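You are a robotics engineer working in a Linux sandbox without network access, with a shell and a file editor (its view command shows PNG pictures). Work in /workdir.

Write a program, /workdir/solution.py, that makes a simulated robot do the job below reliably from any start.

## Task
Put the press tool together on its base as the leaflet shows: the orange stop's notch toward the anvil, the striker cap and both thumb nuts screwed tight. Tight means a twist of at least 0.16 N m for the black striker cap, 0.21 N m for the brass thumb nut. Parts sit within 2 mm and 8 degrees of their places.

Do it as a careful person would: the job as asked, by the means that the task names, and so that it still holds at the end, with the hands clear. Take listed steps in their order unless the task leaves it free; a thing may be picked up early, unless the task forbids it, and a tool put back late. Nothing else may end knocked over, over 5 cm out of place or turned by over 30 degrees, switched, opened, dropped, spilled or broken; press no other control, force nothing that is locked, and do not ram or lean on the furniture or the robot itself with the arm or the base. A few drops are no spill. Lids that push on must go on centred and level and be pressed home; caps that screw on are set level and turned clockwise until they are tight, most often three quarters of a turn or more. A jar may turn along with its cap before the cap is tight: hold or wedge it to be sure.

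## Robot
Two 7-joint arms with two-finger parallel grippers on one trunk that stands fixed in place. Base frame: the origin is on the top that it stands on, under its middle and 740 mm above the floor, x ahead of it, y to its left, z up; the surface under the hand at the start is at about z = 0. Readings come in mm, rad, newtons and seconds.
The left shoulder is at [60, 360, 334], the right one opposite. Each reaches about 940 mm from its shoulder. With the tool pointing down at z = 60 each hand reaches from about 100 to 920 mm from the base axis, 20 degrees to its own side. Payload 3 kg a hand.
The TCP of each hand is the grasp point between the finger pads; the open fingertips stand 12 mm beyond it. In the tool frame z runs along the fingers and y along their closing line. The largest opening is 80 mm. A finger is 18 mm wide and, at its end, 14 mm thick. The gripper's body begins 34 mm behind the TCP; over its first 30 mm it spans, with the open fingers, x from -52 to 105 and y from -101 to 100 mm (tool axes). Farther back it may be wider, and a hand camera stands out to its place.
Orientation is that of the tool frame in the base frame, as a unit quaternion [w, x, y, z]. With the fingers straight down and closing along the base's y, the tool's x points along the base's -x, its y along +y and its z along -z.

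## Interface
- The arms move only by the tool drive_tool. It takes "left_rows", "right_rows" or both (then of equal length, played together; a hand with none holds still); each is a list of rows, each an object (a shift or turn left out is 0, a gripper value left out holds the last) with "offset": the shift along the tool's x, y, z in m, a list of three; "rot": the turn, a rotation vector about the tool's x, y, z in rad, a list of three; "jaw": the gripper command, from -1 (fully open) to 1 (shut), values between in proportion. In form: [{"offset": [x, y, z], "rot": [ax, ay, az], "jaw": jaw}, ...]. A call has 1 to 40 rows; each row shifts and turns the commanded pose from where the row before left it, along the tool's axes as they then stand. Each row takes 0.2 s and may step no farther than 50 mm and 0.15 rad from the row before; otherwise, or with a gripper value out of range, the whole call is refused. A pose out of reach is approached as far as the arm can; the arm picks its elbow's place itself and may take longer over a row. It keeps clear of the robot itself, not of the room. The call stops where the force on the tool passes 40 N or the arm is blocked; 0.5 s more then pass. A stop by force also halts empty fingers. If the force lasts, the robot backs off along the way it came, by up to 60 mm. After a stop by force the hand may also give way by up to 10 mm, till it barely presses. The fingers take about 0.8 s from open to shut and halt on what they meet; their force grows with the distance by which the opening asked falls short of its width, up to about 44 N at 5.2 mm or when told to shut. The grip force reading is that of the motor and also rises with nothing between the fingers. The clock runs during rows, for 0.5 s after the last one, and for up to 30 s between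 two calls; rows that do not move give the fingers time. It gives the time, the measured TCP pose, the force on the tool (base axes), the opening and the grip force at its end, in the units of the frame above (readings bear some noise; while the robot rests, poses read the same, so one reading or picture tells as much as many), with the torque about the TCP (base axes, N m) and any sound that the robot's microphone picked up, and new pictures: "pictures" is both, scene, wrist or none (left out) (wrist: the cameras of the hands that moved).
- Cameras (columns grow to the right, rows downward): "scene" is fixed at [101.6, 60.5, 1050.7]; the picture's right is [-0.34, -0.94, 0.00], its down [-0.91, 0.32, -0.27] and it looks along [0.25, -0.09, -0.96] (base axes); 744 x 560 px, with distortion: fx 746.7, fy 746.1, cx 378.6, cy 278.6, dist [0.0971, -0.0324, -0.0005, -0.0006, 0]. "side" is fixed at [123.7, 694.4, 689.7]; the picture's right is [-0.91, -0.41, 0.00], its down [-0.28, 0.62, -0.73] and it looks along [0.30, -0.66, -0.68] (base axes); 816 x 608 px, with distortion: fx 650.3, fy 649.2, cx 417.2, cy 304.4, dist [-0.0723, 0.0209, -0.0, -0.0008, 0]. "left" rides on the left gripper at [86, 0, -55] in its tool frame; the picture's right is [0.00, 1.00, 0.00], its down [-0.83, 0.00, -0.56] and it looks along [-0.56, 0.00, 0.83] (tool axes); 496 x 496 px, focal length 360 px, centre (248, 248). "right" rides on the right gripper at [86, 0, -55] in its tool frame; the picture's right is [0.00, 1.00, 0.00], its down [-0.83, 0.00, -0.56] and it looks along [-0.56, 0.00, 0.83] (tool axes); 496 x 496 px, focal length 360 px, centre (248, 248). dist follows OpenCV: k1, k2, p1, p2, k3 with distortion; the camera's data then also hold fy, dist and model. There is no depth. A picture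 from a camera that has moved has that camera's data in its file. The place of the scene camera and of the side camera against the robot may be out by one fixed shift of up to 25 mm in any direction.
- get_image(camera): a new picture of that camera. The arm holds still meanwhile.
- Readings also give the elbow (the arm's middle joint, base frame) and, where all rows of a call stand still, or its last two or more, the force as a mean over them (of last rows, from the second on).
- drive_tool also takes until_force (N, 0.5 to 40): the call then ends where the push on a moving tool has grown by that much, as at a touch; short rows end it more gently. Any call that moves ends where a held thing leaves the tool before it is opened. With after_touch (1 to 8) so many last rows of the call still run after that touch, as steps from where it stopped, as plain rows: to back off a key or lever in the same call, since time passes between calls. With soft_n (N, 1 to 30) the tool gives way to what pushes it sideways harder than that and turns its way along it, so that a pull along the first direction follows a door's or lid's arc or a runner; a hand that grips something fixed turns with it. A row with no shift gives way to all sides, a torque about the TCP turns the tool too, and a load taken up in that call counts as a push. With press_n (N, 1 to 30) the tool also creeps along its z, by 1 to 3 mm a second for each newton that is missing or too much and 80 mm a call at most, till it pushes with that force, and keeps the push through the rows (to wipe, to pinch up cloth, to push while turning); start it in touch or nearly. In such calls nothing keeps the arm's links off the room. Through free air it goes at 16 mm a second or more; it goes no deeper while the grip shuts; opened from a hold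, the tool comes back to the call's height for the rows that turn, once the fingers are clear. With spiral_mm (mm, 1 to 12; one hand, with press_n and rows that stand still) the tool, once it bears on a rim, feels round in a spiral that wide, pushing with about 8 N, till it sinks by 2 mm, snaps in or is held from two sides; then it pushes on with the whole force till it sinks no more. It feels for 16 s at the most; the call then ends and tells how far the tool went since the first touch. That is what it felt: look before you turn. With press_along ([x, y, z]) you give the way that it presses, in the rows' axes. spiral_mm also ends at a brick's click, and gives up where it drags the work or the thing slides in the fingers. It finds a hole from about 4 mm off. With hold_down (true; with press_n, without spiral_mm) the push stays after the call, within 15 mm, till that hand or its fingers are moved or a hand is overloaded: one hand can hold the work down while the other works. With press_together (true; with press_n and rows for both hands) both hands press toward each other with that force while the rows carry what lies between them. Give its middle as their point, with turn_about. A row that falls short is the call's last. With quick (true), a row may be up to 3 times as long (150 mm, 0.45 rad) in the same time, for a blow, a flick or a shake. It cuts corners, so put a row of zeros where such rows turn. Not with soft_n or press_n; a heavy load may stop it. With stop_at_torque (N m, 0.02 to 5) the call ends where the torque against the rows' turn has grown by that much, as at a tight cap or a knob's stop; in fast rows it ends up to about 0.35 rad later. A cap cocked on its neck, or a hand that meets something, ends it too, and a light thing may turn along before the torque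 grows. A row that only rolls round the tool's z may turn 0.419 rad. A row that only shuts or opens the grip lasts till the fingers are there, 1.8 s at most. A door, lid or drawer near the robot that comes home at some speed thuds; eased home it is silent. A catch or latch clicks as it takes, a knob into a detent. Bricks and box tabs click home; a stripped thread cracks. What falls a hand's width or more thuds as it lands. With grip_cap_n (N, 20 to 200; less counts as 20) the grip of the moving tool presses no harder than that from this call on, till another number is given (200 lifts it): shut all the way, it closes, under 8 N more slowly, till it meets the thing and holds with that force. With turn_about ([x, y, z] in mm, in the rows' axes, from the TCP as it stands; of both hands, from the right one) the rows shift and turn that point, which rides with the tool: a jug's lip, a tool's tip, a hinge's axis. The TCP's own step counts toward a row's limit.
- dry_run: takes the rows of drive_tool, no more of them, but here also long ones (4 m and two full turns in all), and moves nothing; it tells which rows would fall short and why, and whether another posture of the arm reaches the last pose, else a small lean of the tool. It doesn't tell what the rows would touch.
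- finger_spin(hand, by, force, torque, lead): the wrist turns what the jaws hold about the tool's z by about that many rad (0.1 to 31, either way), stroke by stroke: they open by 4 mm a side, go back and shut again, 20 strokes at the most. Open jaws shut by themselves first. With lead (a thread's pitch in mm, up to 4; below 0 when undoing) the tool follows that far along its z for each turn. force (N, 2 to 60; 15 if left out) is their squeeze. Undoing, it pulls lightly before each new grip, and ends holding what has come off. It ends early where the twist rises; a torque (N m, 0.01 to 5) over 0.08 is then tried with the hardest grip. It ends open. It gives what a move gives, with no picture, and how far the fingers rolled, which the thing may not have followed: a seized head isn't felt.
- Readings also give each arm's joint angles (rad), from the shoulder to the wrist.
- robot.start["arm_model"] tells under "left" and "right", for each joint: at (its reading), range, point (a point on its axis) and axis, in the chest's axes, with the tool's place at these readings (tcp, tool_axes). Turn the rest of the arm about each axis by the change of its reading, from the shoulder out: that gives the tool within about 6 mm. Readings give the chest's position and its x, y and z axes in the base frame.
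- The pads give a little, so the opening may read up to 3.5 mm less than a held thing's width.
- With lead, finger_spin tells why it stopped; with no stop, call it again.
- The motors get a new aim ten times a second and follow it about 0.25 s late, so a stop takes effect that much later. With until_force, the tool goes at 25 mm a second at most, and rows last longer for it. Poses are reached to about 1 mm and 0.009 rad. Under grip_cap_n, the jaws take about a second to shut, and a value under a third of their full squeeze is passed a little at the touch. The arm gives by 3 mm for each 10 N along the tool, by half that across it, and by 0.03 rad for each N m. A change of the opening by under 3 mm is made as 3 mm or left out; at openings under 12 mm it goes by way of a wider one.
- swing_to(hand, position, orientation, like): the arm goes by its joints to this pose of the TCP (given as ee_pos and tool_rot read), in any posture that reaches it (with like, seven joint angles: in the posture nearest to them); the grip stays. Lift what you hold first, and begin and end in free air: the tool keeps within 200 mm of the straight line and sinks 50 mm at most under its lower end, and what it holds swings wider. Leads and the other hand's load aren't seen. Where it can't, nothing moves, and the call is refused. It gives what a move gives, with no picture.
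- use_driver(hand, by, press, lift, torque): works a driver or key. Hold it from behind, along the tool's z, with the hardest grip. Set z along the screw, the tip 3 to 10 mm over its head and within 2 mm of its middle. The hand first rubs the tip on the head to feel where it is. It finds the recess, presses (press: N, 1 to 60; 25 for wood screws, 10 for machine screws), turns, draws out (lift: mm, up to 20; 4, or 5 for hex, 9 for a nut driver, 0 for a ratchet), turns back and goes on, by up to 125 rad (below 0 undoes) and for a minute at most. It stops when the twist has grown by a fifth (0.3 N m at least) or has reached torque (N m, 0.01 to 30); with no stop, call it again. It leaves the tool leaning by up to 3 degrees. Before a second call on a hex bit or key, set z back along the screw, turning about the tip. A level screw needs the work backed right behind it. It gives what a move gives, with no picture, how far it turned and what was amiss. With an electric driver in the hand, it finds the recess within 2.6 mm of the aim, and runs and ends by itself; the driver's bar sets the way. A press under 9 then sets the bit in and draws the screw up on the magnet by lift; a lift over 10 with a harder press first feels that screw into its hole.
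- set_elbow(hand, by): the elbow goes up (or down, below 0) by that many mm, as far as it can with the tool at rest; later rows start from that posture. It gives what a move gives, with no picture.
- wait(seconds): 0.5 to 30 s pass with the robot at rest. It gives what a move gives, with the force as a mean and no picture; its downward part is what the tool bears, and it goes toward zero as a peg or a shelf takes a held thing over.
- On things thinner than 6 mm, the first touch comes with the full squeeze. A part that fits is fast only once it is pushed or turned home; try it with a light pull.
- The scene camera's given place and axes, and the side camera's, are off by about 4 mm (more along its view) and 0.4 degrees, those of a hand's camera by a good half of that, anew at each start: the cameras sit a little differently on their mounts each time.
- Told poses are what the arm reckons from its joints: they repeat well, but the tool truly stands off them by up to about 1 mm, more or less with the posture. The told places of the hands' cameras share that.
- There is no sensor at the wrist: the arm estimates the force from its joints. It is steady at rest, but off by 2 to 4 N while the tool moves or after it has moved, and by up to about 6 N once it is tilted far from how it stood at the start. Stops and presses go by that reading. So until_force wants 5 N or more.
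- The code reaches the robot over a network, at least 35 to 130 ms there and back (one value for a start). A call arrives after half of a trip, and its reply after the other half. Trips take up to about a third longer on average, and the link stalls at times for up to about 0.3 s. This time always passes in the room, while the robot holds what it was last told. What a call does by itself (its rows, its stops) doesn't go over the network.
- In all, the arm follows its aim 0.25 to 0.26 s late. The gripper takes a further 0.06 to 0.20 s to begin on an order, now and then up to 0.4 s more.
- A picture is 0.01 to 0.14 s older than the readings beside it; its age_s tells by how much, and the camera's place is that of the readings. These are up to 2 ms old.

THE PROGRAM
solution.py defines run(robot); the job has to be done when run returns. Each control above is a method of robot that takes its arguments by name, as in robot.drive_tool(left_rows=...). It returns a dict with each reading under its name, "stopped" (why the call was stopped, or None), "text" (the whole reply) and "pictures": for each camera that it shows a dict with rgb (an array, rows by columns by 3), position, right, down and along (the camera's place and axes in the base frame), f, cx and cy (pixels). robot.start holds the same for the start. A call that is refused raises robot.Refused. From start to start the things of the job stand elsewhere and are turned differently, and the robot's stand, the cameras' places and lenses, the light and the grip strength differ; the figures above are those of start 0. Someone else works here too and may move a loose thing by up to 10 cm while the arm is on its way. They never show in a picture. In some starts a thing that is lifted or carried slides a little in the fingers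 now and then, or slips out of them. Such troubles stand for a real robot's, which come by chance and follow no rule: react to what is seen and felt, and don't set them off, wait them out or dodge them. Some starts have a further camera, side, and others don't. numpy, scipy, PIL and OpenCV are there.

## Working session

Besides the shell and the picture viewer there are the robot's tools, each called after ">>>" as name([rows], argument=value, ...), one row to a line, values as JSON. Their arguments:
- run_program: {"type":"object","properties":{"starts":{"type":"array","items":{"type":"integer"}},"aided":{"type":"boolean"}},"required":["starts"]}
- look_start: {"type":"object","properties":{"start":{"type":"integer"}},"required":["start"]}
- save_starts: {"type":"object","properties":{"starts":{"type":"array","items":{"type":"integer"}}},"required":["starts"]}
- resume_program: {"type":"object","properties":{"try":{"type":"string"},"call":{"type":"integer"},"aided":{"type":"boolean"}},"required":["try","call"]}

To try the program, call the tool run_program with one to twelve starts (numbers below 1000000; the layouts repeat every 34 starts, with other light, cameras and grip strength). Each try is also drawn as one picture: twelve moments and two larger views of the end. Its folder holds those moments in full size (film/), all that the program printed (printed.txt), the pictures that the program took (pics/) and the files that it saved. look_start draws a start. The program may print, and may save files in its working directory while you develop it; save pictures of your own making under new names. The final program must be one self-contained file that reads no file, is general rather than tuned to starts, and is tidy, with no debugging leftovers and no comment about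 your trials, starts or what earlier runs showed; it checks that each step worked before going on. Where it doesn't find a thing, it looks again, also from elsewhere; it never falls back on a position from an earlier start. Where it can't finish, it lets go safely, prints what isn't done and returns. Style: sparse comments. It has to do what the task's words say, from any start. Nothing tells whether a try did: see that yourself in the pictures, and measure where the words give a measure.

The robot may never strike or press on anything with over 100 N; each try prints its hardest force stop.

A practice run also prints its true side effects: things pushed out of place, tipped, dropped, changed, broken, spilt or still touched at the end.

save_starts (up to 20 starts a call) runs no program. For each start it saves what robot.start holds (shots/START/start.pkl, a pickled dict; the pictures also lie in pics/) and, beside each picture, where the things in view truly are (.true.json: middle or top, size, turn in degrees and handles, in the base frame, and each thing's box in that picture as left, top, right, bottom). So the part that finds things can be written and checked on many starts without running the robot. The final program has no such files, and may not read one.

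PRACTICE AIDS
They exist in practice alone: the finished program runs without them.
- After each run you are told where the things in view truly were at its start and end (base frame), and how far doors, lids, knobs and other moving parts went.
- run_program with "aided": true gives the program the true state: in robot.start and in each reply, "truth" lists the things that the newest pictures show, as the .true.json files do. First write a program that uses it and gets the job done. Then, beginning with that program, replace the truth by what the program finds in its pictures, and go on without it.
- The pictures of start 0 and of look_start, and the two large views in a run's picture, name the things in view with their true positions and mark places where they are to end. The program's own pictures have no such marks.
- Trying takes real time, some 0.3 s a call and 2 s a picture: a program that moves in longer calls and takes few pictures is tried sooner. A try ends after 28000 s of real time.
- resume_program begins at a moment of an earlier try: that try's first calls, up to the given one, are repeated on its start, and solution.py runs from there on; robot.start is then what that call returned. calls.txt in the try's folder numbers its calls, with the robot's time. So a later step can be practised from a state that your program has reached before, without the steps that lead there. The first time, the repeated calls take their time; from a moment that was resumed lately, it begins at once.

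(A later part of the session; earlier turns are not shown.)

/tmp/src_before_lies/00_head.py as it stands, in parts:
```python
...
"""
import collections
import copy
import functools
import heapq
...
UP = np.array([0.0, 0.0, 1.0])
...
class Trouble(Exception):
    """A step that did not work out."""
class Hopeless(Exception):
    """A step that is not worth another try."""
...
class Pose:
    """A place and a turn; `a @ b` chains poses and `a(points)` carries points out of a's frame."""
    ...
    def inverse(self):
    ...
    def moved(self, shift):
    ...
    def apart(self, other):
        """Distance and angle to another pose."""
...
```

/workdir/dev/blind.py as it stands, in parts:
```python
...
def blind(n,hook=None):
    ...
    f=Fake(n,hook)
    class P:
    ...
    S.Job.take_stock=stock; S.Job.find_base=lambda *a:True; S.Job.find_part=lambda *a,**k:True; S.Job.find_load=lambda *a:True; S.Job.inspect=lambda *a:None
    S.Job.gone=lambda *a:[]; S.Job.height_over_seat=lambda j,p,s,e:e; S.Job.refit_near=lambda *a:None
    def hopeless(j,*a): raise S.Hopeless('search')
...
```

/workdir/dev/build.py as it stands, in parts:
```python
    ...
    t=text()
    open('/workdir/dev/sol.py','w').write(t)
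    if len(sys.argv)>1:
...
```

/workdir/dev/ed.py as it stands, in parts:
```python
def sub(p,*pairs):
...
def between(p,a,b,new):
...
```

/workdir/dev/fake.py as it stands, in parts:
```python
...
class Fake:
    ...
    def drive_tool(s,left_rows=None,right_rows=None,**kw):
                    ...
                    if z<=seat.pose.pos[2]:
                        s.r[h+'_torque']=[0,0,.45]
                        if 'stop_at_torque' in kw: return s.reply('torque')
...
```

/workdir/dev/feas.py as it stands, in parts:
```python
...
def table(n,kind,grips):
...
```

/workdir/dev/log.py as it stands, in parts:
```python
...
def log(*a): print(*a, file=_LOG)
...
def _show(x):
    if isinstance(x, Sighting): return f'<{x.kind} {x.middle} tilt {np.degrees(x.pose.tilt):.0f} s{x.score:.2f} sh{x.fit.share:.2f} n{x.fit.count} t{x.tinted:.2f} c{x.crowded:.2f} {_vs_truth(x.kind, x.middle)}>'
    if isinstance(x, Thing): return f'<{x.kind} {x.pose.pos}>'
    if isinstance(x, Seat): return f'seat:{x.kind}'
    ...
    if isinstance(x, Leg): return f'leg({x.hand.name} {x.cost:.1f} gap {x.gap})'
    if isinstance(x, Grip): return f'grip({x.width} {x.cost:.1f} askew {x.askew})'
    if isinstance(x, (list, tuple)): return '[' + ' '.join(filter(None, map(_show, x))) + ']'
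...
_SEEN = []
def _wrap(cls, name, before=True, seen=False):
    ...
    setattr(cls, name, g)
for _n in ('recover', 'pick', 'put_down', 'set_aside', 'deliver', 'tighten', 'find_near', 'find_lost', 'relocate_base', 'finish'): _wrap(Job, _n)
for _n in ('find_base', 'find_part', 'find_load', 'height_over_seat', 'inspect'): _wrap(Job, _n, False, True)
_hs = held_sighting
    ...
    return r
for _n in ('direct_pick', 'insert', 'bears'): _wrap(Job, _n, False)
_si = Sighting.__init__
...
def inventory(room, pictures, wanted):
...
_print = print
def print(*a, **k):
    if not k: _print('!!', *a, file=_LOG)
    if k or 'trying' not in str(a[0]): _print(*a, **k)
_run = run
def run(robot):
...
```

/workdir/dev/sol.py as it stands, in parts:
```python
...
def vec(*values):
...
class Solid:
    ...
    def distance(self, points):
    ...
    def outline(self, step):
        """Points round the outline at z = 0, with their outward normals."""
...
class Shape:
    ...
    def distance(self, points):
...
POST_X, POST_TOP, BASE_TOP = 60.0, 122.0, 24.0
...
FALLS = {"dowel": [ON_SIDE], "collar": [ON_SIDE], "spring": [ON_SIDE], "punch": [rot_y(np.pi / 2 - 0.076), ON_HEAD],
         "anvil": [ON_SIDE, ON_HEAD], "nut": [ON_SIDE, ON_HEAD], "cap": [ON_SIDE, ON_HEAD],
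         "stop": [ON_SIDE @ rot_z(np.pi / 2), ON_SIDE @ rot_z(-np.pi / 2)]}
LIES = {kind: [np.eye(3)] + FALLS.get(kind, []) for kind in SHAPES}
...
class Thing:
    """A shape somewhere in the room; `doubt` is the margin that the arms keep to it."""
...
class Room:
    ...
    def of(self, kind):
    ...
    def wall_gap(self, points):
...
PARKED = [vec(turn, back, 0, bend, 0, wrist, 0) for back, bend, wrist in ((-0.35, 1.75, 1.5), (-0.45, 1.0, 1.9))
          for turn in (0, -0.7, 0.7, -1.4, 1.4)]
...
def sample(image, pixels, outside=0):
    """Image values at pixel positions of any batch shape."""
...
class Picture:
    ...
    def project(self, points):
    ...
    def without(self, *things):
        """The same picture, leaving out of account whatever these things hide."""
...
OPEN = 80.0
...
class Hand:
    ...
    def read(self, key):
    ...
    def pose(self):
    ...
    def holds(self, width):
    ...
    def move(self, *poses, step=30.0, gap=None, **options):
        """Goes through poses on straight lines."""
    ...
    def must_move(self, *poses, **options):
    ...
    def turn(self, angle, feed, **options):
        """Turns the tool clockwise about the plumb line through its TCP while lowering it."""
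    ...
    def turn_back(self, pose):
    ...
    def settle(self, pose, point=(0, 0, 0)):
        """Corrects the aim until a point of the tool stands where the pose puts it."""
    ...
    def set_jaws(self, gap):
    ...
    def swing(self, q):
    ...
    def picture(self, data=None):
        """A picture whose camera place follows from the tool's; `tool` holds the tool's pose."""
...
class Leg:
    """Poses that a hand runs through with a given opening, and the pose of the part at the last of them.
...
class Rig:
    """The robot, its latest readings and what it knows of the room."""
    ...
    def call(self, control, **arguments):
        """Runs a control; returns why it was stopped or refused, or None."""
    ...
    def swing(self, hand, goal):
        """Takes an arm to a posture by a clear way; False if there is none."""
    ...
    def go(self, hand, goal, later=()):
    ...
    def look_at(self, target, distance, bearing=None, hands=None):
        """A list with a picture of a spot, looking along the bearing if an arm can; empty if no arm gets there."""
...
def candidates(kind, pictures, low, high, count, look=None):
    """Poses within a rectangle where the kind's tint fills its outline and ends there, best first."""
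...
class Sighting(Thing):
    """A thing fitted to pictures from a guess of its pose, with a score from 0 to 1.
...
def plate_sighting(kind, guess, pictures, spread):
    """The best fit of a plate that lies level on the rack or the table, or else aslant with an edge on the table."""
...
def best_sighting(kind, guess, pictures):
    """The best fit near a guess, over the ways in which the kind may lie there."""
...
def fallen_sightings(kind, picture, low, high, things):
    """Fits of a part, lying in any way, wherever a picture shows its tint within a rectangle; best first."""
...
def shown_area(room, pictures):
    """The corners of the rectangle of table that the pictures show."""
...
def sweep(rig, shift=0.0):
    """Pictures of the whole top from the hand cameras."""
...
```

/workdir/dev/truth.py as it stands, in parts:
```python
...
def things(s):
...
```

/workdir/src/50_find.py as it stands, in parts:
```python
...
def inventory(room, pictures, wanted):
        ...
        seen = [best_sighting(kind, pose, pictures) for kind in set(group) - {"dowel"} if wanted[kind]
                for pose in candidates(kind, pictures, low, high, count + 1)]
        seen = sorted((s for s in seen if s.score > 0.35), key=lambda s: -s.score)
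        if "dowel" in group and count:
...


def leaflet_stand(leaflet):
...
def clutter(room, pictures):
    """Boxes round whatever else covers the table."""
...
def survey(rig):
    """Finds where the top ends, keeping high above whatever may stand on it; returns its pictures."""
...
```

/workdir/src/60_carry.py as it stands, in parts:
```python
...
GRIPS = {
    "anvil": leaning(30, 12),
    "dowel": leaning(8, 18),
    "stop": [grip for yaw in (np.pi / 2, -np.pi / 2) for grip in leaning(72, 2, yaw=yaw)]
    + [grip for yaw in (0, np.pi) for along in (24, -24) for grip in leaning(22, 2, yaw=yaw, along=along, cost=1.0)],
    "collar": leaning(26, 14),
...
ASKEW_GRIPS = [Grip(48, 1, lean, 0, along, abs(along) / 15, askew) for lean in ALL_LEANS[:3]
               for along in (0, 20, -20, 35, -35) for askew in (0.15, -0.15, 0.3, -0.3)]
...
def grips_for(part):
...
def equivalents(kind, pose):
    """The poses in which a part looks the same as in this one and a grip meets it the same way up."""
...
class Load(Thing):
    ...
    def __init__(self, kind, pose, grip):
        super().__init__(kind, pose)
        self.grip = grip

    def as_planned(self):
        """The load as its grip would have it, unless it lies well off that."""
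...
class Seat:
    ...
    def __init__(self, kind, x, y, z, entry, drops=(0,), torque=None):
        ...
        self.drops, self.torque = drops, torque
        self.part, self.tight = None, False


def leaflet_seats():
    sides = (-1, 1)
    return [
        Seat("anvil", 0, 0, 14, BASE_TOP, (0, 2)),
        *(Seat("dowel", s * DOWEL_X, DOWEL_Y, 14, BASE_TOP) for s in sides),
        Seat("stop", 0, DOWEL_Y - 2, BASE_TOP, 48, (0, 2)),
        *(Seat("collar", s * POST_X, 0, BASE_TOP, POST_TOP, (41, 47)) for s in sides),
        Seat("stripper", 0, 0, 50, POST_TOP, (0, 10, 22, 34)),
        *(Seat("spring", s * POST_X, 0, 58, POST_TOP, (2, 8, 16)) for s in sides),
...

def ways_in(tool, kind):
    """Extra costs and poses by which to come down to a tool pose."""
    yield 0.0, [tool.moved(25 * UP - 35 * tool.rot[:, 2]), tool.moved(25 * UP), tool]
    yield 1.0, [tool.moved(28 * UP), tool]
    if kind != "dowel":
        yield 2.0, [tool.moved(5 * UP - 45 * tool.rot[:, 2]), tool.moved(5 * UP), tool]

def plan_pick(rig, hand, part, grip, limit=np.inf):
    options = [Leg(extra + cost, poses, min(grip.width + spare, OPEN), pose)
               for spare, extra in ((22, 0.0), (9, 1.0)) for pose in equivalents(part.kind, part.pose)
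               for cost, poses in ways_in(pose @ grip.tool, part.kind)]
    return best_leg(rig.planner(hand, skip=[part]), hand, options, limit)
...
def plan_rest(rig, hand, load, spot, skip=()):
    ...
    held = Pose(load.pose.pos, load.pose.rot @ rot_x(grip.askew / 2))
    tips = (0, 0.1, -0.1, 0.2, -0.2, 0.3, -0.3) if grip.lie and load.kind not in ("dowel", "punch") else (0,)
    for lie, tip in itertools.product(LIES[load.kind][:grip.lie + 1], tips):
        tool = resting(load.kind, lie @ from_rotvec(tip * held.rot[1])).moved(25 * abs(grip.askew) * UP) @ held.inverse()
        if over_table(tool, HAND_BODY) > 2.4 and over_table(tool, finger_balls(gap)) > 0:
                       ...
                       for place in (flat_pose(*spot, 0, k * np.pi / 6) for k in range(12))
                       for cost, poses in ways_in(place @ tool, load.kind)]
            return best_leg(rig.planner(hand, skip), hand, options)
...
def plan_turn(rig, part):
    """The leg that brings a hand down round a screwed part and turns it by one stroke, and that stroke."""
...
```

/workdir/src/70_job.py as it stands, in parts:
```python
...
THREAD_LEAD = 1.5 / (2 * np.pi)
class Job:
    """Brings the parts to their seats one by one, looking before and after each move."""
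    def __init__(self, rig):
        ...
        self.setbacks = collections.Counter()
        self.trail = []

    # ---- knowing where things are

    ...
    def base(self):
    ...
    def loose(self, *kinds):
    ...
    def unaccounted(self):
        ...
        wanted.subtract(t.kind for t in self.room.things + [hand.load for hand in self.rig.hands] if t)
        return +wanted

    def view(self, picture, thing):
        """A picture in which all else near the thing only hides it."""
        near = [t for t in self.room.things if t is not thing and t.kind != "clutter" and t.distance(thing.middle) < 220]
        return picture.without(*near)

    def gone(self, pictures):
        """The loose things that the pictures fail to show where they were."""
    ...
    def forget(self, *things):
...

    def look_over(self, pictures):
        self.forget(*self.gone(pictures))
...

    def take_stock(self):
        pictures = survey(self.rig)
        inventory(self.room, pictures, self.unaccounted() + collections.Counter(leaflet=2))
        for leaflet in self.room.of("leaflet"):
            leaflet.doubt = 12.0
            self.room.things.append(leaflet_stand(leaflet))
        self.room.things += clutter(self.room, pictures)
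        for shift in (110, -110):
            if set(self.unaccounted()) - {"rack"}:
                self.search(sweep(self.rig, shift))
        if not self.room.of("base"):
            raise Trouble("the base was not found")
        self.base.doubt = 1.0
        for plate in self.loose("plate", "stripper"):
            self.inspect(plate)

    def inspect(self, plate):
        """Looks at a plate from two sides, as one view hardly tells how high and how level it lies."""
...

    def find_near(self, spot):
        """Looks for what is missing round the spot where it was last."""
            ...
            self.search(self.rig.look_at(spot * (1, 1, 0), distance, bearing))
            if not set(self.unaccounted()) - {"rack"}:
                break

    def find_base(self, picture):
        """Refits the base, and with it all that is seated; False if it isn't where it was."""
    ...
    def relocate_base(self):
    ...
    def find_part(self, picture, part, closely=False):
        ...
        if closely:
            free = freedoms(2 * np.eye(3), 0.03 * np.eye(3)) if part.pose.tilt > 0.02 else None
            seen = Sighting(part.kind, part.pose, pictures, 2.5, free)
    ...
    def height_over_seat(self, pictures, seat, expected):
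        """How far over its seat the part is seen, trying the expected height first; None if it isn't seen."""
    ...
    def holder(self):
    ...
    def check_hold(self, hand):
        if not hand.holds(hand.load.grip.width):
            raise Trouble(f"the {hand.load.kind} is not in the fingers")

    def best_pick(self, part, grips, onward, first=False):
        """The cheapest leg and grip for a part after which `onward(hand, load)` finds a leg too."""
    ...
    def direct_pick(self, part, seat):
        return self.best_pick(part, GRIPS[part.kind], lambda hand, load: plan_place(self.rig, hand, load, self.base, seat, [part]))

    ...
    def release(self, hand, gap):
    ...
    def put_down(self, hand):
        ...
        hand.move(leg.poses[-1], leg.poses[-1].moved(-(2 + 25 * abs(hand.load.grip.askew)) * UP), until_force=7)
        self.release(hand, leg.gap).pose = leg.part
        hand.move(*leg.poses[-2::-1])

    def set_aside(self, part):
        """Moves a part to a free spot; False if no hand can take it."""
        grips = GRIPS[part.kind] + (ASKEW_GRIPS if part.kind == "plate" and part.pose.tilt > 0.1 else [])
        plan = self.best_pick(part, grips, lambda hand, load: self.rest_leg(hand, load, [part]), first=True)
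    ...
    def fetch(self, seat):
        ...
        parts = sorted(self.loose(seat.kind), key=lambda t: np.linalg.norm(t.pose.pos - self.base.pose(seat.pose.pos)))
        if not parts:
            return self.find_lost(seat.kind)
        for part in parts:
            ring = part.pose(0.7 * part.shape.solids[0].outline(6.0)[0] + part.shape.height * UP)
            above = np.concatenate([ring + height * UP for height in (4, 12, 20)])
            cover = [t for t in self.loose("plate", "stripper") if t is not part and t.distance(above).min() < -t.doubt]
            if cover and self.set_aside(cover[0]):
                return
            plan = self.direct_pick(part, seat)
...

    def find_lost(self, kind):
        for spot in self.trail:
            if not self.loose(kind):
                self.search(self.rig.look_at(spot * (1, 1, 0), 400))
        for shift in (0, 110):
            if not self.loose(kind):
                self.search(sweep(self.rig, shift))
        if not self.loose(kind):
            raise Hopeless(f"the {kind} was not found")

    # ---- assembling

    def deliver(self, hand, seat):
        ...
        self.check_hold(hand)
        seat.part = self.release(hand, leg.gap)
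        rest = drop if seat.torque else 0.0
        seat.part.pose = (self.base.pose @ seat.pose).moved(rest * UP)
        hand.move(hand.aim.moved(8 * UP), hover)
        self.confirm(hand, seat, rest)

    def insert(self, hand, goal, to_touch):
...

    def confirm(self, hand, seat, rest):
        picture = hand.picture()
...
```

```bash
cd /workdir; cat > /tmp/e.py <<'E'
import sys; sys.path.insert(0,'/workdir/dev')
from ed import *
sub('src/60_carry.py',
('''    tips = (0, 0.1, -0.1, 0.2, -0.2, 0.3, -0.3) if grip.lie and load.kind not in ("dowel", "punch") else (0,)
    for lie, tip in itertools.product(LIES[load.kind][:grip.lie + 1], tips):
''','''    for lie, tip in itertools.product(LIES[load.kind][:grip.lie + 1], (0, 0.1, -0.1, 0.2, -0.2, 0.3, -0.3)):
        if tip and lie[2, 2] == 1 and (not grip.lie or load.kind in ("dowel", "punch")):
            continue
'''),
('''        self.grip = grip

''','''        self.grip, self.width = grip, grip.width

'''),
('''def ways_in(tool, kind):
    """Extra costs and poses by which to come down to a tool pose."""
    yield 0.0, [tool.moved(25 * UP - 35 * tool.rot[:, 2]), tool.moved(25 * UP), tool]
    yield 1.0, [tool.moved(28 * UP), tool]
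    if kind != "dowel":
''','''def ways_in(tool, rise=5.0):
    """Extra costs and poses by which to come down to a tool pose, straight down for at least `rise`."""
    yield 0.0, [tool.moved(max(rise, 25) * UP - 35 * tool.rot[:, 2]), tool.moved(max(rise, 25) * UP), tool]
    yield 1.0, [tool.moved(max(rise, 28) * UP), tool]
    if rise <= 5:
'''),
('''    options = [Leg(extra + cost, poses, min(grip.width + spare, OPEN), pose)
               for spare, extra in ((22, 0.0), (9, 1.0)) for pose in equivalents(part.kind, part.pose)
               for cost, poses in ways_in(pose @ grip.tool, part.kind)]''',
'''    rise = 25.0 if part.kind == "dowel" and not part.lie else 5.0
    if rig.room.of("base")[0].distance(part.pose.pos * (1, 1, 0)) < -10:
        rise = POST_TOP + 10 - part.pose.pos[2]
    options = [Leg(extra + cost, poses, min(grip.width + spare, OPEN), pose)
               for spare, extra in ((22, 0.0), (9, 1.0)) for pose in equivalents(part.kind, part.pose)
               for cost, poses in ways_in(pose @ grip.tool, rise)]'''),
('ways_in(place @ tool, load.kind)]','ways_in(place @ tool)]'),
('''        self.part, self.tight = None, False
''','''        self.part, self.tight = None, False

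    @property
    def done(self):
        return bool(self.part) and (self.tight or not self.torque)

    @property
    def rest(self):
        """How far over the seat the part stays when it is let go."""
        return self.drops[0] if self.torque else 0.0
'''))
sub('src/60_carry.py',('distance(part.pose.pos * (1, 1, 0)) < -10','distance(np.r_[part.pose.pos[:2], BASE_TOP / 2]) < -10'))
between('src/70_job.py','    def look_over(self','    def take_stock','')
between('src/70_job.py','    def inspect(self','    def find_near','''    def inspect(self, part):
        """Looks at a part from several sides, as one view hardly tells how it lies; forgets it if it isn't there."""
        turns = (0, 2.1, -2.1) if part.kind in FALLS else (1.57, -1.57)
        pictures = [p for turn in turns for p in self.rig.look_at(part.middle, 290, part.pose.yaw + turn)]
        views = [self.view(p, part) for p in pictures]
        if not views:
            return
        if part.kind in FALLS:
            others, middle = [t for t in self.room.things if t is not part], part.middle[:2]
            tries = [t for p in pictures[:2] for t in fallen_sightings(part.kind, p, middle - 45, middle + 45, others)[:6]]
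            seen = max((Sighting(part.kind, t.pose, views, 3.0) for t in [part] + tries), key=lambda t: t.merit)
        else:
            seen = plate_sighting(part.kind, part.pose, views, 8.0)
        if seen.score > 0.3:
            part.pose, part.doubt = seen.pose, 2.0
        elif part.kind in FALLS:
            self.forget(part)

    def search(self, pictures):
        """Looks for what is missing, also where only clutter was made out, and then for fallen parts."""
        boxes = self.room.of("clutter")
        self.forget(*boxes, *self.gone(pictures))
        known = list(self.room.things)
        inventory(self.room, pictures, self.unaccounted())
        found = [t for t in self.loose(*GRIPS) if t not in known]
        self.room.things += [box for box in boxes if all(box.distance(t.middle) > 0 for t in found)]
        for part in found:
            if part.kind != "dowel":
                self.inspect(part)
        for kind in FALLS:
            tries = [t for p in pictures if self.unaccounted()[kind]
                     for t in fallen_sightings(kind, p, *shown_area(self.room, [p]), self.room.things)[:1]]
            for part in sorted((t for t in tries if t.score > 0.25), key=lambda t: -t.score)[:3]:
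                if self.unaccounted()[kind]:
                    self.room.things.append(part)
                    self.inspect(part)

''')
sub('src/70_job.py',
('''if part.pose.tilt > 0.02 else None''','''if part.slant > 0.02 else None'''),
('''        if not hand.holds(hand.load.grip.width):
            raise''','''        if not hand.holds(hand.load.width):
            raise'''),
('return self.best_pick(part, GRIPS[part.kind], lambda','return self.best_pick(part, grips_for(part), lambda'),
('''        self.release(hand, leg.gap).pose = leg.part
        hand.move(*leg.poses[-2::-1])
''','''        part = self.release(hand, leg.gap)
        part.pose = leg.part
        hand.move(*leg.poses[-2::-1])
        self.inspect(part)
'''),
('grips = GRIPS[part.kind] + (ASKEW_GRIPS if part.kind == "plate" and part.pose.tilt > 0.1 else [])','grips = grips_for(part) + (ASKEW_GRIPS if part.kind == "plate" and part.slant > 0.1 else [])'),
('''        if not parts:
            return self.find_lost(seat.kind)
        for part in parts:
            ring = part.pose(0.7 * part.shape.solids[0].outline(6.0)[0] + part.shape.height * UP)
''','''        if not parts:
            self.find_lost(seat.kind)
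            if not self.loose(seat.kind):
                raise Hopeless(f"the {seat.kind} was not found")
            return
        for part in parts:
            ring = part.pose(part.shape.corners * (0.7, 0.7, 1))
'''))
between('src/70_job.py','    def find_lost(self','    # ---- assembling','''    def find_lost(self, kind):
        """Looks for a part along the way that it was last carried, then all over the table."""
        for spot in self.trail[:3]:
            if self.unaccounted()[kind]:
                self.search(self.rig.look_at(spot * (1, 1, 0), 400))
        for shift in (0, 110):
            if self.unaccounted()[kind]:
                self.search(sweep(self.rig, shift))

''')
sub('src/70_job.py',
('''        rest = drop if seat.torque else 0.0
        seat.part.pose = (self.base.pose @ seat.pose).moved(rest * UP)
        hand.move(hand.aim.moved(8 * UP), hover)
        self.confirm(hand, seat, rest)
''','''        seat.part.pose = (self.base.pose @ seat.pose).moved(seat.rest * UP)
        hand.move(hand.aim.moved(8 * UP), hover)
        self.confirm(seat, [hand.picture()])
'''))
between('src/70_job.py','    def confirm(self',None,'''    def measure(self, seat, pictures, expected, tolerance):
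        """How far a part is over its expected height, looking again from elsewhere if it seems off or isn't seen."""
        misses = []
        for bearing in (None, 1.0, -1.0):
            if bearing or not pictures:
                pictures = self.rig.look_at(seat.part.middle, 250, self.base.pose.yaw + np.pi / 2 + 1.2 * (bearing or np.pi / 1.2))
            if pictures:
                self.find_base(pictures[0])
                height = self.height_over_seat(pictures, seat, expected)
                misses += [] if height is None else [height - expected]
            if misses and abs(misses[-1]) < tolerance:
                break
        return min(misses, key=abs, default=None)

    def confirm(self, seat, pictures):
        """Checks that a part is on its seat; if not, it counts as loose or as lost."""
        miss = self.measure(seat, pictures, seat.rest, 4.0)
        if miss is None or abs(miss) > 4.0:
            part, seat.part = seat.part, None
            print(f"the {seat.kind} is not on its seat; trying again")
            if miss is None:
                self.forget(part)
                self.find_lost(seat.kind)
            else:
                part.pose = part.pose.moved(miss * UP)

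    def tighten(self, seat):
        """Turns a cap or nut clockwise, stroke by stroke, until it bears more than the twist asked for."""
        leg, stroke_angle = plan_turn(self.rig, seat.part)
        hand, planned, width = leg.hand, self.base.pose, GRIPS[seat.kind][0].width
        hand.set_jaws(leg.gap)
        self.rig.go(hand, leg.q)
        if not self.find_base(hand.picture()):
            return self.relocate_base()
        hover, tool, _ = (self.base.pose @ planned.inverse() @ pose for pose in leg.poses)
        hand.must_move(hover, tool.moved(18 * UP))
        hand.must_move(tool, until_force=12)
        hand.settle(tool)
        rise, tight = (seat.part.pose.pos - self.base.pose(seat.pose.pos))[2], False
        for _ in range(int(60 / stroke_angle)):
            hand.set_jaws(0)
            if not hand.holds(width):
                break
            start = hand.aim
            met = hand.turn(stroke_angle, min(rise, THREAD_LEAD * stroke_angle), stop_at_torque=0.3)
            feed = min(rise, THREAD_LEAD * hand.aim.apart(start)[1])
            rise -= feed
            hand.set_jaws(leg.gap)
            hand.turn_back(start.moved(-feed * UP))
            if met or not feed:
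                tight = self.twist_borne(hand, seat.torque + 0.25, min(stroke_angle, 0.85), leg.gap) > seat.torque + 0.08
                if tight:
                    break
                hand.turn_back(start.moved(-feed * UP))
        hand.set_jaws(leg.gap)
        hand.shift((hover.pos - tool.pos)[2] * UP)
        miss = self.measure(seat, [hand.picture()], 0.0, 2.0)
        seat.part.pose = (self.base.pose @ seat.pose).moved(max(miss or 0, 0) * UP)
        seat.tight = tight and (miss or 0) < 2.0
        if not seat.tight:
            if miss is None:
                self.confirm(seat, [])
            raise Trouble(f"the {seat.kind} did not come tight")

    def twist_borne(self, hand, torque, angle, gap):
        """Grips a screwed part, turns it on by small steps up to a torque, and tells what it bore.

        The torque reading wanders with the wrist's angle, so the measure is its drop as the fingers open.
        """
        hand.turn(0.05, 0)
        idle = hand.read("torque")[2]
        hand.set_jaws(0)
        for _ in range(int(angle / 0.05) - 1):
            hand.turn(0.05, 0)
            if hand.read("torque")[2] - idle > torque:
                loaded = hand.read("torque")[2]
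                hand.set_jaws(gap)
                return loaded - hand.read("torque")[2]
        hand.set_jaws(gap)
        return 0.0

    def recover(self, seat):
        """Gets the hands out of a step that went wrong, and looks for what slipped from them."""
        self.rig.call("wait", seconds=1.0)
        for hand in self.rig.hands:
            load, spot = hand.load, hand.pose.pos
            for _ in range(2):
                if spot[2] > 150 or not hand.move(Pose(spot + 45 * UP, hand.aim.rot), until_force=20):
                    break
            if load and not hand.holds(load.width) and hand.gap > 5:
                load.width = hand.gap + 1.5
                self.setbacks[load] = 2
            elif load and not hand.holds(load.width):
                hand.load = None
                hand.set_jaws(OPEN)
                self.trail.insert(0, spot)
                home = (self.base.pose @ seat.pose).moved(seat.rest * UP)
                if load.kind == seat.kind and np.linalg.norm((Pose(spot, hand.pose.rot)(load.pose.pos) - home.pos)[:2]) < 15:
                    seat.part = Thing(load.kind, home)
                    self.room.things.append(seat.part)
                    self.confirm(seat, [])
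                else:
                    self.find_lost(load.kind)

    def fill(self, seat):
        """Works at a seat until its part is in place."""
        troubled = False
        for _ in range(24):
            try:
                if troubled:
                    troubled = False
                    self.recover(seat)
                if seat.done:
                    return
                if seat.part:
                    self.tighten(seat)
                elif self.holder():
                    self.deliver(self.holder(), seat)
                else:
                    self.fetch(seat)
            except (Trouble, ValueError) as trouble:
                print(f"{trouble}; trying again")
                troubled = True
        if not seat.done:
            raise Hopeless(f"the {seat.kind} could not be put in its place")

    def finish(self):
        """Leaves both hands empty and clear of the work."""
        for hand in self.rig.hands:
            with contextlib.suppress(Trouble, ValueError):
                if hand.load:
                    self.put_down(hand)
            if hand.load:
                hand.shift(-hand.pose.pos[2] * UP, until_force=7)
                self.release(hand, OPEN)
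                hand.shift(60 * UP)
            with contextlib.suppress(Trouble, ValueError):
                if hand.pose.pos[2] < 400:
                    any(self.rig.swing(hand, q) for q in PARKED)


def run(robot):
    job = Job(Rig(robot))
    try:
        job.take_stock()
        for seat in job.seats:
            job.fill(seat)
    except (Trouble, Hopeless, ValueError) as reason:
        print(f"Giving up: {reason}")
    job.finish()
    undone = [seat.kind for seat in job.seats if not seat.done]
    print("Not done: " + ", ".join(undone) if undone else "The press tool is together.")
''')
sub('src/70_job.py',
('''        for bearing in (None, 1.0, -1.0):
            if bearing or not pictures:
                pictures = self.rig.look_at(seat.part.middle, 250, self.base.pose.yaw + np.pi / 2 + 1.2 * (bearing or np.pi / 1.2))
''','''        for turn in (0, -1.2, 1.9):
            if turn or not pictures:
                pictures = self.rig.look_at(seat.part.middle, 250, self.base.pose.yaw + (turn or -1.9))
'''))
sub('src/00_head.py',('import collections\n','import collections\nimport contextlib\n'))
sub('dev/log.py',("'direct_pick', 'insert', 'bears')","'direct_pick', 'insert', 'twist_borne', 'measure')"),
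("'relocate_base', 'finish')","'relocate_base', 'finish', 'search')"),
("if isinstance(x, Thing): return f'<{x.kind} {x.pose.pos}>'","if isinstance(x, Thing): return f'<{x.kind} {x.pose.pos}' + (f' lie {x.lie}' if x.kind in LIES and x.lie else '') + '>'"),
("askew {x.askew})'","askew {x.askew} lie {x.lie})'"),
("'height_over_seat', 'inspect'): _wrap(Job, _n, False, True)","'height_over_seat'): _wrap(Job, _n, False, True)\n_insp = Job.inspect\ndef _insp2(self, part):\n    t = _tm.process_time(); del _SEEN[:]; _insp(self, part); s = [x for x in _SEEN if x.pose is part.pose]\n    log('< inspect', _show(part), _show(s[-1:]), 'kept' if part in self.room.things else 'DROPPED', '%.1fs' % (_tm.process_time() - t))\nJob.inspect = _insp2"),
("    if not k: _print('!!', *a, file=_LOG)\n","    if not k: _print('!!', *a, file=_LOG)\n    if isinstance(_sys.exception(), ValueError): _print('!! VALUEERROR', _tb.format_exc(), file=_LOG)\n"))
E
python3 /tmp/e.py; python3 dev/build.py dev/log.py; grep -v "^  #" runs/015_start68/log.txt | sed -n '1,30p' | cut -c1-200;  grep -v "^  #" runs/015_start68/log.txt | grep -a -n -m1 -B16 "no hand can" | cut -c1-220
```

```text
< inventory  missing {} -595.0 745.0 17.7s
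     <leaflet [516.9  12.3   0. ] tilt 62 s0.61 sh0.61 n211 t0.96 c0.44 >
     <leaflet [744.7 684.5   0. ] tilt 62 s0.36 sh0.57 n68 t0.96 c0.50 >
     <base [384.4  40.   60.8] tilt 0 s0.56 sh0.56 n1185 t0.95 c0.11 err [-0.6  1.  -0.2] true tilt 0>
     <plate [345.4 291.2  23.6] tilt 21 s0.50 sh0.56 n646 t0.96 c0.18 err [-0.6  0.2 -0.4] true tilt 17>
     <stripper [730.3 310.9  18.3] tilt 36 s0.60 sh0.80 n194 t0.84 c0.51 err [504.3  37.9   0.3] true tilt 0>
     <block [ 282.2 -197.9   10. ] tilt 0 s0.67 sh0.67 n506 t0.96 c0.01 >
     <rack [278.3 272.4   7. ] tilt 0 s0.45 sh0.49 n497 t0.58 c0.16 err [-2.7  0.4  0. ] true tilt 0>
     <stop [381.4 173.8   6. ] tilt 0 s0.52 sh0.52 n411 t0.84 c0.03 err [-2.6  0.8  0. ] true tilt 0>
     <nut [ 605.4 -285.6    8. ] tilt 0 s0.97 sh0.97 n188 t0.97 c0.00 err [-0.6 -0.6  0. ] true tilt 0>
     <anvil [233.  134.7  11. ] tilt 0 s0.72 sh0.72 n206 t0.93 c0.02 err [-2.   0.7  0. ] true tilt 0>
     <nut [ 300.8 -326.6    8. ] tilt 0 s0.70 sh0.70 n216 t0.96 c0.00 err [-1.2 -0.6  0. ] true tilt 0>
     <collar [ 100.9 -113.9   13. ] tilt 0 s0.89 sh0.89 n258 t0.88 c0.00 err [-2.1 -0.9  0. ] true tilt 0>
     <collar [381.6 -77.4  13. ] tilt 0 s0.73 sh0.73 n234 t0.85 c0.00 err [-0.4 -0.4  0. ] true tilt 0>
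     <cap [ 429.8 -152.5   16. ] tilt 0 s0.63 sh0.63 n287 t0.87 c0.00 err [-1.2 -1.5  0. ] true tilt 0>
     <spring [229.   39.1  16. ] tilt 0 s0.83 sh0.83 n200 t0.98 c0.00 err [-2.   0.1  0. ] true tilt 0>
     <spring [475.  -66.9  16. ] tilt 0 s0.72 sh0.72 n172 t0.97 c0.09 err [2.  0.1 0. ] true tilt 0>
     <punch [ 409.2 -376.5   33.5] tilt 0 s0.80 sh0.80 n366 t0.96 c0.00 err [ 0.2 -0.5 -0.5] true tilt 0>
     <dowel [ 281.3 -191.7   23. ] tilt 0 s0.84 sh0.84 n126 t0.80 c0.40 err [-0.7 -0.7  0. ] true tilt 0>
     <dowel [ 275.7 -152.3   23. ] tilt 0 s0.56 sh0.59 n129 t0.75 c0.39 err [-0.3 -1.3  0. ] true tilt 0>
< clutter [([654.0, 634.0], [32.0, 26.0]), ([320.0, 520.0], [74.0, 72.0]), ([230.0, 278.0], [20.0, 18.0])]
< inspect -> None <plate [346.  289.2  23.8] tilt 17 s0.60 sh0.68 n499 t0.97 c0.19 err [-0.  -1.8 -0.2] true tilt 17> <plate [346.  289.2  23.8] tilt 17 s0.60 sh0.68 n499 t0.97 c0.19 err [-0.  -1.8 -0
< inspect -> None <stripper [739.6 312.9  25.9] tilt 20 s0.08 sh0.14 n408 t0.88 c0.57 err [513.6  39.9   7.9] true tilt 0> <stripper [728.3 308.3  16.1] tilt 10 s0.01 sh0.10 n408 t0.41 c0.50 err [502.
< direct_pick -> [leg(right 0.6 gap 52) grip(30 0.0 askew 0.0) leg(right 1.8 gap 38)] 1.4s
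> pick <anvil [233.  134.7  11. ] tilt 0 s0.72 sh0.72 n206 t0.93 c0.02 err [-2.   0.7  0. ] true tilt 0> leg(right 0.6 gap 52) grip(30 0.0 askew 0.0) leg(right 1.8 gap 38)
< find_part -> True <anvil [235.5 133.2  11. ] tilt 0 s0.89 sh0.89 n92 t0.94 c0.00 err [ 0.5 -0.8  0. ] true tilt 0> 0.1s
< find_part -> True <anvil [235.4 133.3  11. ] tilt 0 s0.71 sh0.71 n96 t0.82 c0.01 err [ 0.4 -0.7  0. ] true tilt 0> 0.1s
> deliver right seat:anvil
< HELD anvil true-grasp [-0.7  0.8 -1.1] tilt 0 seen-true [ 0.2 -0.8  1. ] tilt 0 sh 0.85
< find_load -> True 0.0s
92-< find_part -> True <collar [ 102.6 -112.5   13. ] tilt 0 s0.87 sh0.87 n88 t0.98 c0.03 err [-0.4  0.5  0. ] true tilt 0> 0.0s
93-> deliver left seat:collar
94-< HELD collar true-grasp [0.2 0.4 0.3] tilt 1 seen-true [-0.4 -0.4 -0.1] tilt 0 sh 0.79
95-< find_load -> True 0.0s
96-< find_base -> True <base [383.2  39.1  60.8] tilt 0 s0.78 sh0.78 n350 t0.77 c0.06 err [-1.8  0.1 -0.2] true tilt 0> 0.2s
97-< HELD collar true-grasp [-0.1  0.7 -0.7] tilt 0 seen-true [-0.2 -0.7  1. ] tilt 0 sh 0.77
98-< find_load -> True 0.0s
99-< insert -> True 0.0s
100-< find_base -> True <base [383.3  39.2  60.8] tilt 0 s0.82 sh0.82 n345 t0.75 c0.06 err [-1.7  0.2 -0.2] true tilt 0> 0.3s
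101-< height_over_seat -> 0.52 <collar [442.7  48.4  37.5] tilt 0 s0.85 sh0.85 n51 t0.97 c0.40 err [-1.3  0.4  0.5] true tilt 0> <collar [442.7  48.2  35.2] tilt 0 s0.53 sh0.94 n27 t0.96 c0.40 err [-1.3  0.2 -1.8] true t
102-< direct_pick -> None 0.9s
103-> set_aside <stripper [730.3 310.9  18.3] tilt 36 s0.60 sh0.80 n194 t0.84 c0.51 err [504.3  37.9   0.3] true tilt 0>
104-> find_near [727.9 310.9  15. ]
105-< inventory {'stripper': 1} missing {'stripper': 1} -595.0 745.0 1.6s
106-< inventory {'stripper': 1} missing {} -595.0 745.0 0.9s
107-     <stripper [728.3 356.4  15.7] tilt 39 s0.49 sh0.77 n188 t0.86 c0.49 err [502.3  83.4  -2.3] true tilt 0>
108:!! no hand can take the stripper; trying again
```

```bash
cd /workdir; ls runs/015_start68/rec | head -16 | tr '\n' ' '; python3 dev/m.py 015_start68 4 0.75 $(ls runs/015_start68/rec | head -12 | tail -8| cut -c1-4)
```

```text
0004_right.pkl 0006_right.pkl 0008_right.pkl 0010_right.pkl 0012_right.pkl 0015_left.pkl 0017_left.pkl 0019_left.pkl 0021_left.pkl 0023_left.pkl 0026_right.pkl 0029_left.pkl 0032_left.pkl 0037_right.pkl 0040_right.pkl 0045_right.pkl 
```

View /workdir/view/a.png

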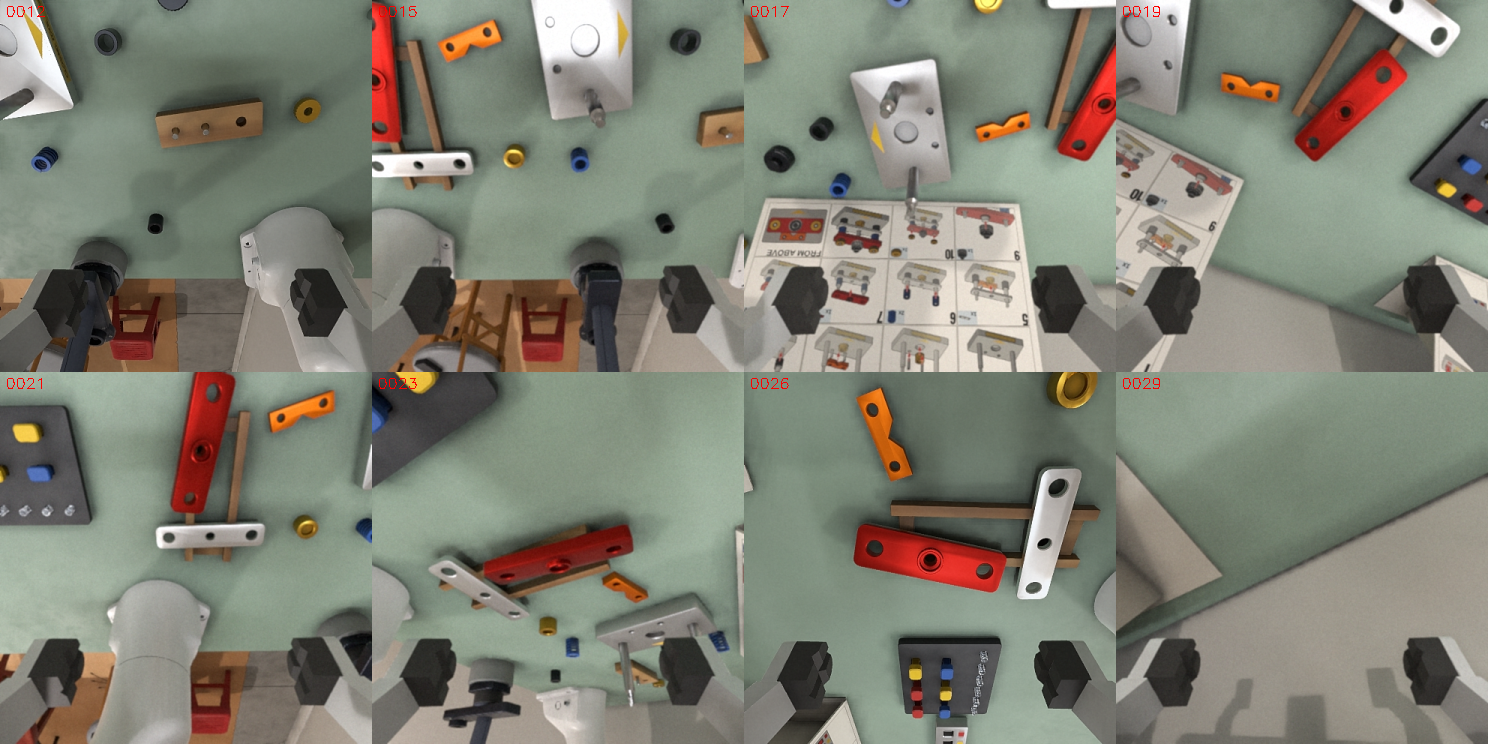

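```bash
cd /workdir; cat > /tmp/t.py <<'E'
import sys; sys.path.insert(0,'/workdir/dev')
from tw import *
rig,pics=pictures('015_start68',[4,6,8,10,12,15,17,19,21])
st=pickle.load(open('/workdir/runs/015_start68/rec/0023_left.pkl','rb'))[2]['state']['things']
T=[Thing(k,Pose(p,r)) for k,p,r in st if k in('leaflet','base','plate')]
P=[p.without(*T) for p in pics]
for g in candidates('stripper',P,vec(-50,-595),vec(745,720),5):
    s=best_sighting('stripper',g,P); print(g.pos,s.middle,np.degrees(s.pose.tilt),s.score,s.fit.share,s.tinted,s.crowded,s.cover)
p=pics[-1]; print(p.table, sample(p.colours,p.project(np.array([[226.,y,22] for y in range(210,340,14)]))))
E
python3 /tmp/t.py; cat dev/truth.py | head -20; ls dev/*.py; ls /tmp/*.py | head -40
```

```text
[225.96 272.32  14.  ] [213.61 281.33   4.  ] 0.0 0.5321426095854218 0.5321426095854218 0.8721460897534613 0.2530541981442897 2.338235294117647
[744.1  317.37  14.  ] [730.31 310.86  18.26] 36.34488182064796 0.6028257524052925 0.7960896175962384 0.838733197613196 0.5065016966117056 0.9509803921568627
[271.02 503.23  14.  ] [261.85 514.43  18.  ] 0.0 0.3151044271033858 0.3151044271033858 0.7795442417785005 0.37516572876511334 0.8921568627450981
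[ 592.04 -195.13   14.  ] [ 594.67 -189.38   13.47] 4.938656217360085 0.5433572393449756 0.6791965491812195 0.947738419617376 0.12225265797823467 0.7401960784313726
[738.47 384.96  14.  ] [746.58 387.94  18.  ] 0.0 0.27121043381015475 0.27121043381015475 0.9859168310649693 0.5575221509126753 1.0
[138.45 153.55 138.08] [[ 0.02  0.01 -1.21]
 [ 0.13  0.07 -0.02]
 [ 0.14  0.08  0.04]
 [ 0.14  0.07  0.02]
 [ 0.13  0.06 -0.08]
 [ 0.13  0.05 -0.53]
 [ 0.14  0.08  0.05]
 [ 0.13  0.08  0.1 ]
 [ 0.13  0.08  0.18]
 [ 0.03  0.01 -0.65]]
import json, glob, numpy as np
def things(s):
    out=[]
    for f in sorted(glob.glob(f'/workdir/shots/{s}/pics/*.true.json')):
        for t in json.load(open(f))['things']:
            if not any(o['name']==t['name'] and o['centre']==t['centre'] for o in out): out.append(t)
    return out
if __name__=='__main__':
    from collections import defaultdict
    by=defaultdict(list)
    for s in range(34):
        T=things(s)
        for t in T: by[t['name']].append((s,t))
        print(s,len(T),end='; ')
    print()
    for n,l in by.items():
        c=np.array([t['centre'] for s,t in l])
        print(n,len(l),c.min(0),c.max(0),{tuple(t['size']) for s,t in l},'tilts',[(s,t['tilt'],t['foot_top_z']) for s,t in l if t['tilt']], set(k for s,t in l for k in t))
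    for n in ['press tool base','press tool leaflet','red top plate','silver stripper plate']:
        print(n,[(s,*map(int,t['centre']),int(t['yaw'])) for s,t in by[n]])
dev/base0.py
dev/blind.py
dev/build.py
dev/crops.py
dev/dry.py
dev/ed.py
dev/exp.py
dev/exp1.py
dev/exp2.py
dev/exp3.py
dev/exp4.py
dev/exp5.py
dev/fake.py
dev/farm.py
dev/feas.py
dev/log.py
dev/m.py
dev/map.py
dev/mont.py
dev/oracle.py
dev/rect.py
dev/rep.py
dev/sheet.py
dev/sol.py
dev/swingtest.py
dev/tfall.py
dev/tload.py
dev/top.py
dev/tplate.py
dev/truth.py
dev/tw.py
/tmp/a.py
/tmp/an.py
/tmp/b.py
/tmp/c.py
/tmp/cal.py
/tmp/col.py
/tmp/d.py
/tmp/det.py
/tmp/dry.py
/tmp/e.py
/tmp/e1.py
/tmp/f.py
/tmp/g.py
/tmp/k.py
/tmp/m.py
/tmp/p.py
/tmp/p2.py
/tmp/q.py
/tmp/st.py
/tmp/sv.py
/tmp/t.py
/tmp/t1.py
/tmp/t2.py
/tmp/t3.py
/tmp/t4.py
/tmp/v.py
/tmp/v2.py
/tmp/w.py
```

```bash
cd /workdir; cat > /tmp/e.py <<'E'
import sys; sys.path.insert(0,'/workdir/dev')
from ed import *
sub('src/50_find.py',
('for pose in candidates(kind, pictures, low, high, count + 1)]','for pose in candidates(kind, pictures, low, high, count + 2)]'),
('''seen = sorted((s for s in seen if s.score > 0.35), key=lambda s: -s.score)''','''seen = sorted((s for s in seen if s.score > 0.35 and (s.kind == "leaflet" or room.wall_gap(s.middle) > 35)), key=lambda s: -s.score)'''))
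between('src/70_job.py','    def take_stock(self','    def inspect(self','''    def take_stock(self):
        pictures = survey(self.rig)
        inventory(self.room, pictures, self.unaccounted() + collections.Counter(leaflet=2))
        for leaflet in self.room.of("leaflet"):
            leaflet.doubt = 12.0
            self.room.things.append(leaflet_stand(leaflet))
        self.room.things += clutter(self.room, pictures)
        for plate in self.loose("plate", "stripper"):
            self.inspect(plate)
        for shift in (0, 110, -110):
            if self.missing():
                self.search(sweep(self.rig, shift) if shift else pictures)
        if not self.room.of("base"):
            raise Trouble("the base was not found")
        self.base.doubt = 1.0

''')
between('src/70_job.py','    def search(self','    def find_near','''    def search(self, pictures):
        """Looks for what is missing, also where only clutter was made out, and checks each find from close by."""
        for _ in range(4):
            boxes, mistakes = self.room.of("clutter"), len(self.mistaken)
            self.forget(*boxes, *self.gone(pictures))
            known, views = list(self.room.things), [p.without(*self.mistaken) for p in pictures]
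            inventory(self.room, views, self.unaccounted())
            self.room.things += [box for box in boxes if all(box.distance(t.middle) > 0 for t in self.loose(*GRIPS))]
            known += self.room.of("dowel")
            for kind in sorted(self.missing() & set(FALLS)):
                tries = [t for p in views for t in fallen_sightings(kind, p, *shown_area(self.room, [p]), self.room.things)]
                self.room.things += sorted((t for t in tries if t.score > 0.25), key=lambda t: -t.score)[:1]
            for part in self.loose(*GRIPS):
                if part not in known:
                    self.inspect(part)
            if len(self.mistaken) == mistakes:
                break

''')
sub('src/70_job.py',
('''        self.trail = []

''','''        self.trail, self.mistaken = [], []

'''),
('''        return +wanted

''','''        return +wanted

    def missing(self):
        return set(self.unaccounted()) - {"rack"}

'''),
('''        elif part.kind in FALLS:
            self.forget(part)
''','''        elif seen.score < 0.2 or part.kind in FALLS:
            self.forget(part)
            self.mistaken.append(part)
'''),
('''            if not set(self.unaccounted()) - {"rack"}:
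                break''','''            if not self.missing():
                break'''),
('''        for spot in self.trail[:3]:
            if self.unaccounted()[kind]:
                self.search(self.rig.look_at(spot * (1, 1, 0), 400))
        for shift in (0, 110):
            if self.unaccounted()[kind]:
                self.search(sweep(self.rig, shift))
''','''        self.mistaken = []
        for spot, bearing in zip(self.trail[:1] + self.trail[:3], (None, self.rig.rng.uniform(0, 2 * np.pi), None, None)):
            if kind in self.missing():
                self.search(self.rig.look_at(spot * (1, 1, 0), 400, bearing))
        for shift in (0, 110):
            if kind in self.missing():
                self.search(sweep(self.rig, shift))
'''))
sub('src/70_job.py',
('''        for spot, bearing in zip(self.trail[:1] + self.trail[:3], (None, self.rig.rng.uniform(0, 2 * np.pi), None, None)):
            if kind in self.missing():
                self.search(self.rig.look_at(spot * (1, 1, 0), 400, bearing))
''','''        for k, spot in enumerate(self.trail[:1] + self.trail[:3]):
            if kind in self.missing():
                self.search(self.rig.look_at(spot * (1, 1, 0), 400, 2.4 * k if k else None))
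'''))
sub('dev/blind.py',("S.Job.refit_near=lambda *a:None","S.Job.refit_near=lambda *a:None"+"; S.Job.measure=lambda *a:0."))
sub('dev/fake.py',("s.r[h+'_torque']=[0,0,.45]","s.r[h+'_torque']=[0,0,.55]"))
E
python3 /tmp/e.py; python3 dev/build.py dev/log.py; export OMP_NUM_THREADS=1; (python3 dev/blind.py $(seq 0 2 33) > /tmp/b0.txt 2>&1 & python3 dev/blind.py $(seq 1 2 33) > /tmp/b1.txt 2>&1; wait); sort -n /tmp/b0.txt /tmp/b1.txt | cut -c1-200
```

```text
0 19s swings 67 rests 0 picks 14 worst 5.4 refused 0 The press tool is together. | 
1 24s swings 76 rests 0 picks 14 worst 3.9 refused 0 The press tool is together. | 
2 26s swings 85 rests 1 picks 15 worst 6.0 refused 0 The press tool is together. | 
3 17s swings 68 rests 0 picks 14 worst 4.0 refused 0 The press tool is together. | 
4 28s swings 75 rests 0 picks 14 worst 7.3 refused 0 The press tool is together. | 
5 21s swings 70 rests 0 picks 14 worst 5.4 refused 0 The press tool is together. | 
6 27s swings 68 rests 0 picks 14 worst 6.1 refused 0 The press tool is together. | 
7 25s swings 65 rests 0 picks 14 worst 8.3 refused 0 The press tool is together. | 
8 24s swings 60 rests 0 picks 14 worst 3.9 refused 0 The press tool is together. | 
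9 27s swings 73 rests 0 picks 14 worst 4.2 refused 0 The press tool is together. | 
10 31s swings 69 rests 0 picks 14 worst 7.7 refused 0 The press tool is together. | 
11 31s swings 77 rests 0 picks 14 worst 7.1 refused 0 The press tool is together. | 
12 27s swings 75 rests 0 picks 14 worst 6.0 refused 0 The press tool is together. | 
13 46s swings 73 rests 0 picks 14 worst 8.3 refused 0 The press tool is together. | 
14 34s swings 71 rests 0 picks 14 worst 8.0 refused 0 The press tool is together. | 
15 43s swings 82 rests 0 picks 14 worst 6.7 refused 0 The press tool is together. | 
16 38s swings 75 rests 0 picks 14 worst 5.5 refused 0 The press tool is together. | 
17 31s swings 79 rests 0 picks 14 worst 4.6 refused 0 The press tool is together. | 
18 23s swings 71 rests 0 picks 14 worst 4.8 refused 0 The press tool is together. | 
19 34s swings 97 rests 1 picks 15 worst 6.6 refused 0 The press tool is together. | 
20 22s swings 57 rests 0 picks 14 worst 5.9 refused 0 The press tool is together. | 
21 37s swings 83 rests 0 picks 14 worst 5.8 refused 0 The press tool is together. | 
22 17s swings 53 rests 0 picks 10 worst 7.8 refused 0 Giving up: search | Not done: plate, punch, cap, nut, nut | 
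23 27s swings 76 rests 0 picks 14 worst 5.5 refused 0 The press tool is together. | 
24 17s swings 63 rests 0 picks 14 worst 3.5 refused 0 The press tool is together. | 
25 26s swings 71 rests 0 picks 14 worst 4.3 refused 0 The press tool is together. | 
26 22s swings 65 rests 0 picks 14 worst 3.5 refused 0 The press tool is together. | 
27 31s swings 78 rests 0 picks 14 worst 4.7 refused 0 The press tool is together. | 
28 28s swings 75 rests 0 picks 14 worst 6.8 refused 0 The press tool is together. | 
29 27s swings 70 rests 0 picks 14 worst 4.5 refused 0 The press tool is together. | 
30 28s swings 69 rests 0 picks 13 worst 4.7 refused 0 Giving up: search | Not done: nut | 
31 17s swings 76 rests 0 picks 14 worst 4.9 refused 0 The press tool is together. | 
32 26s swings 65 rests 0 picks 14 worst 3.9 refused 0 The press tool is together. | 
33 19s swings 66 rests 0 picks 14 worst 4.8 refused 0 The press tool is together. | 
```

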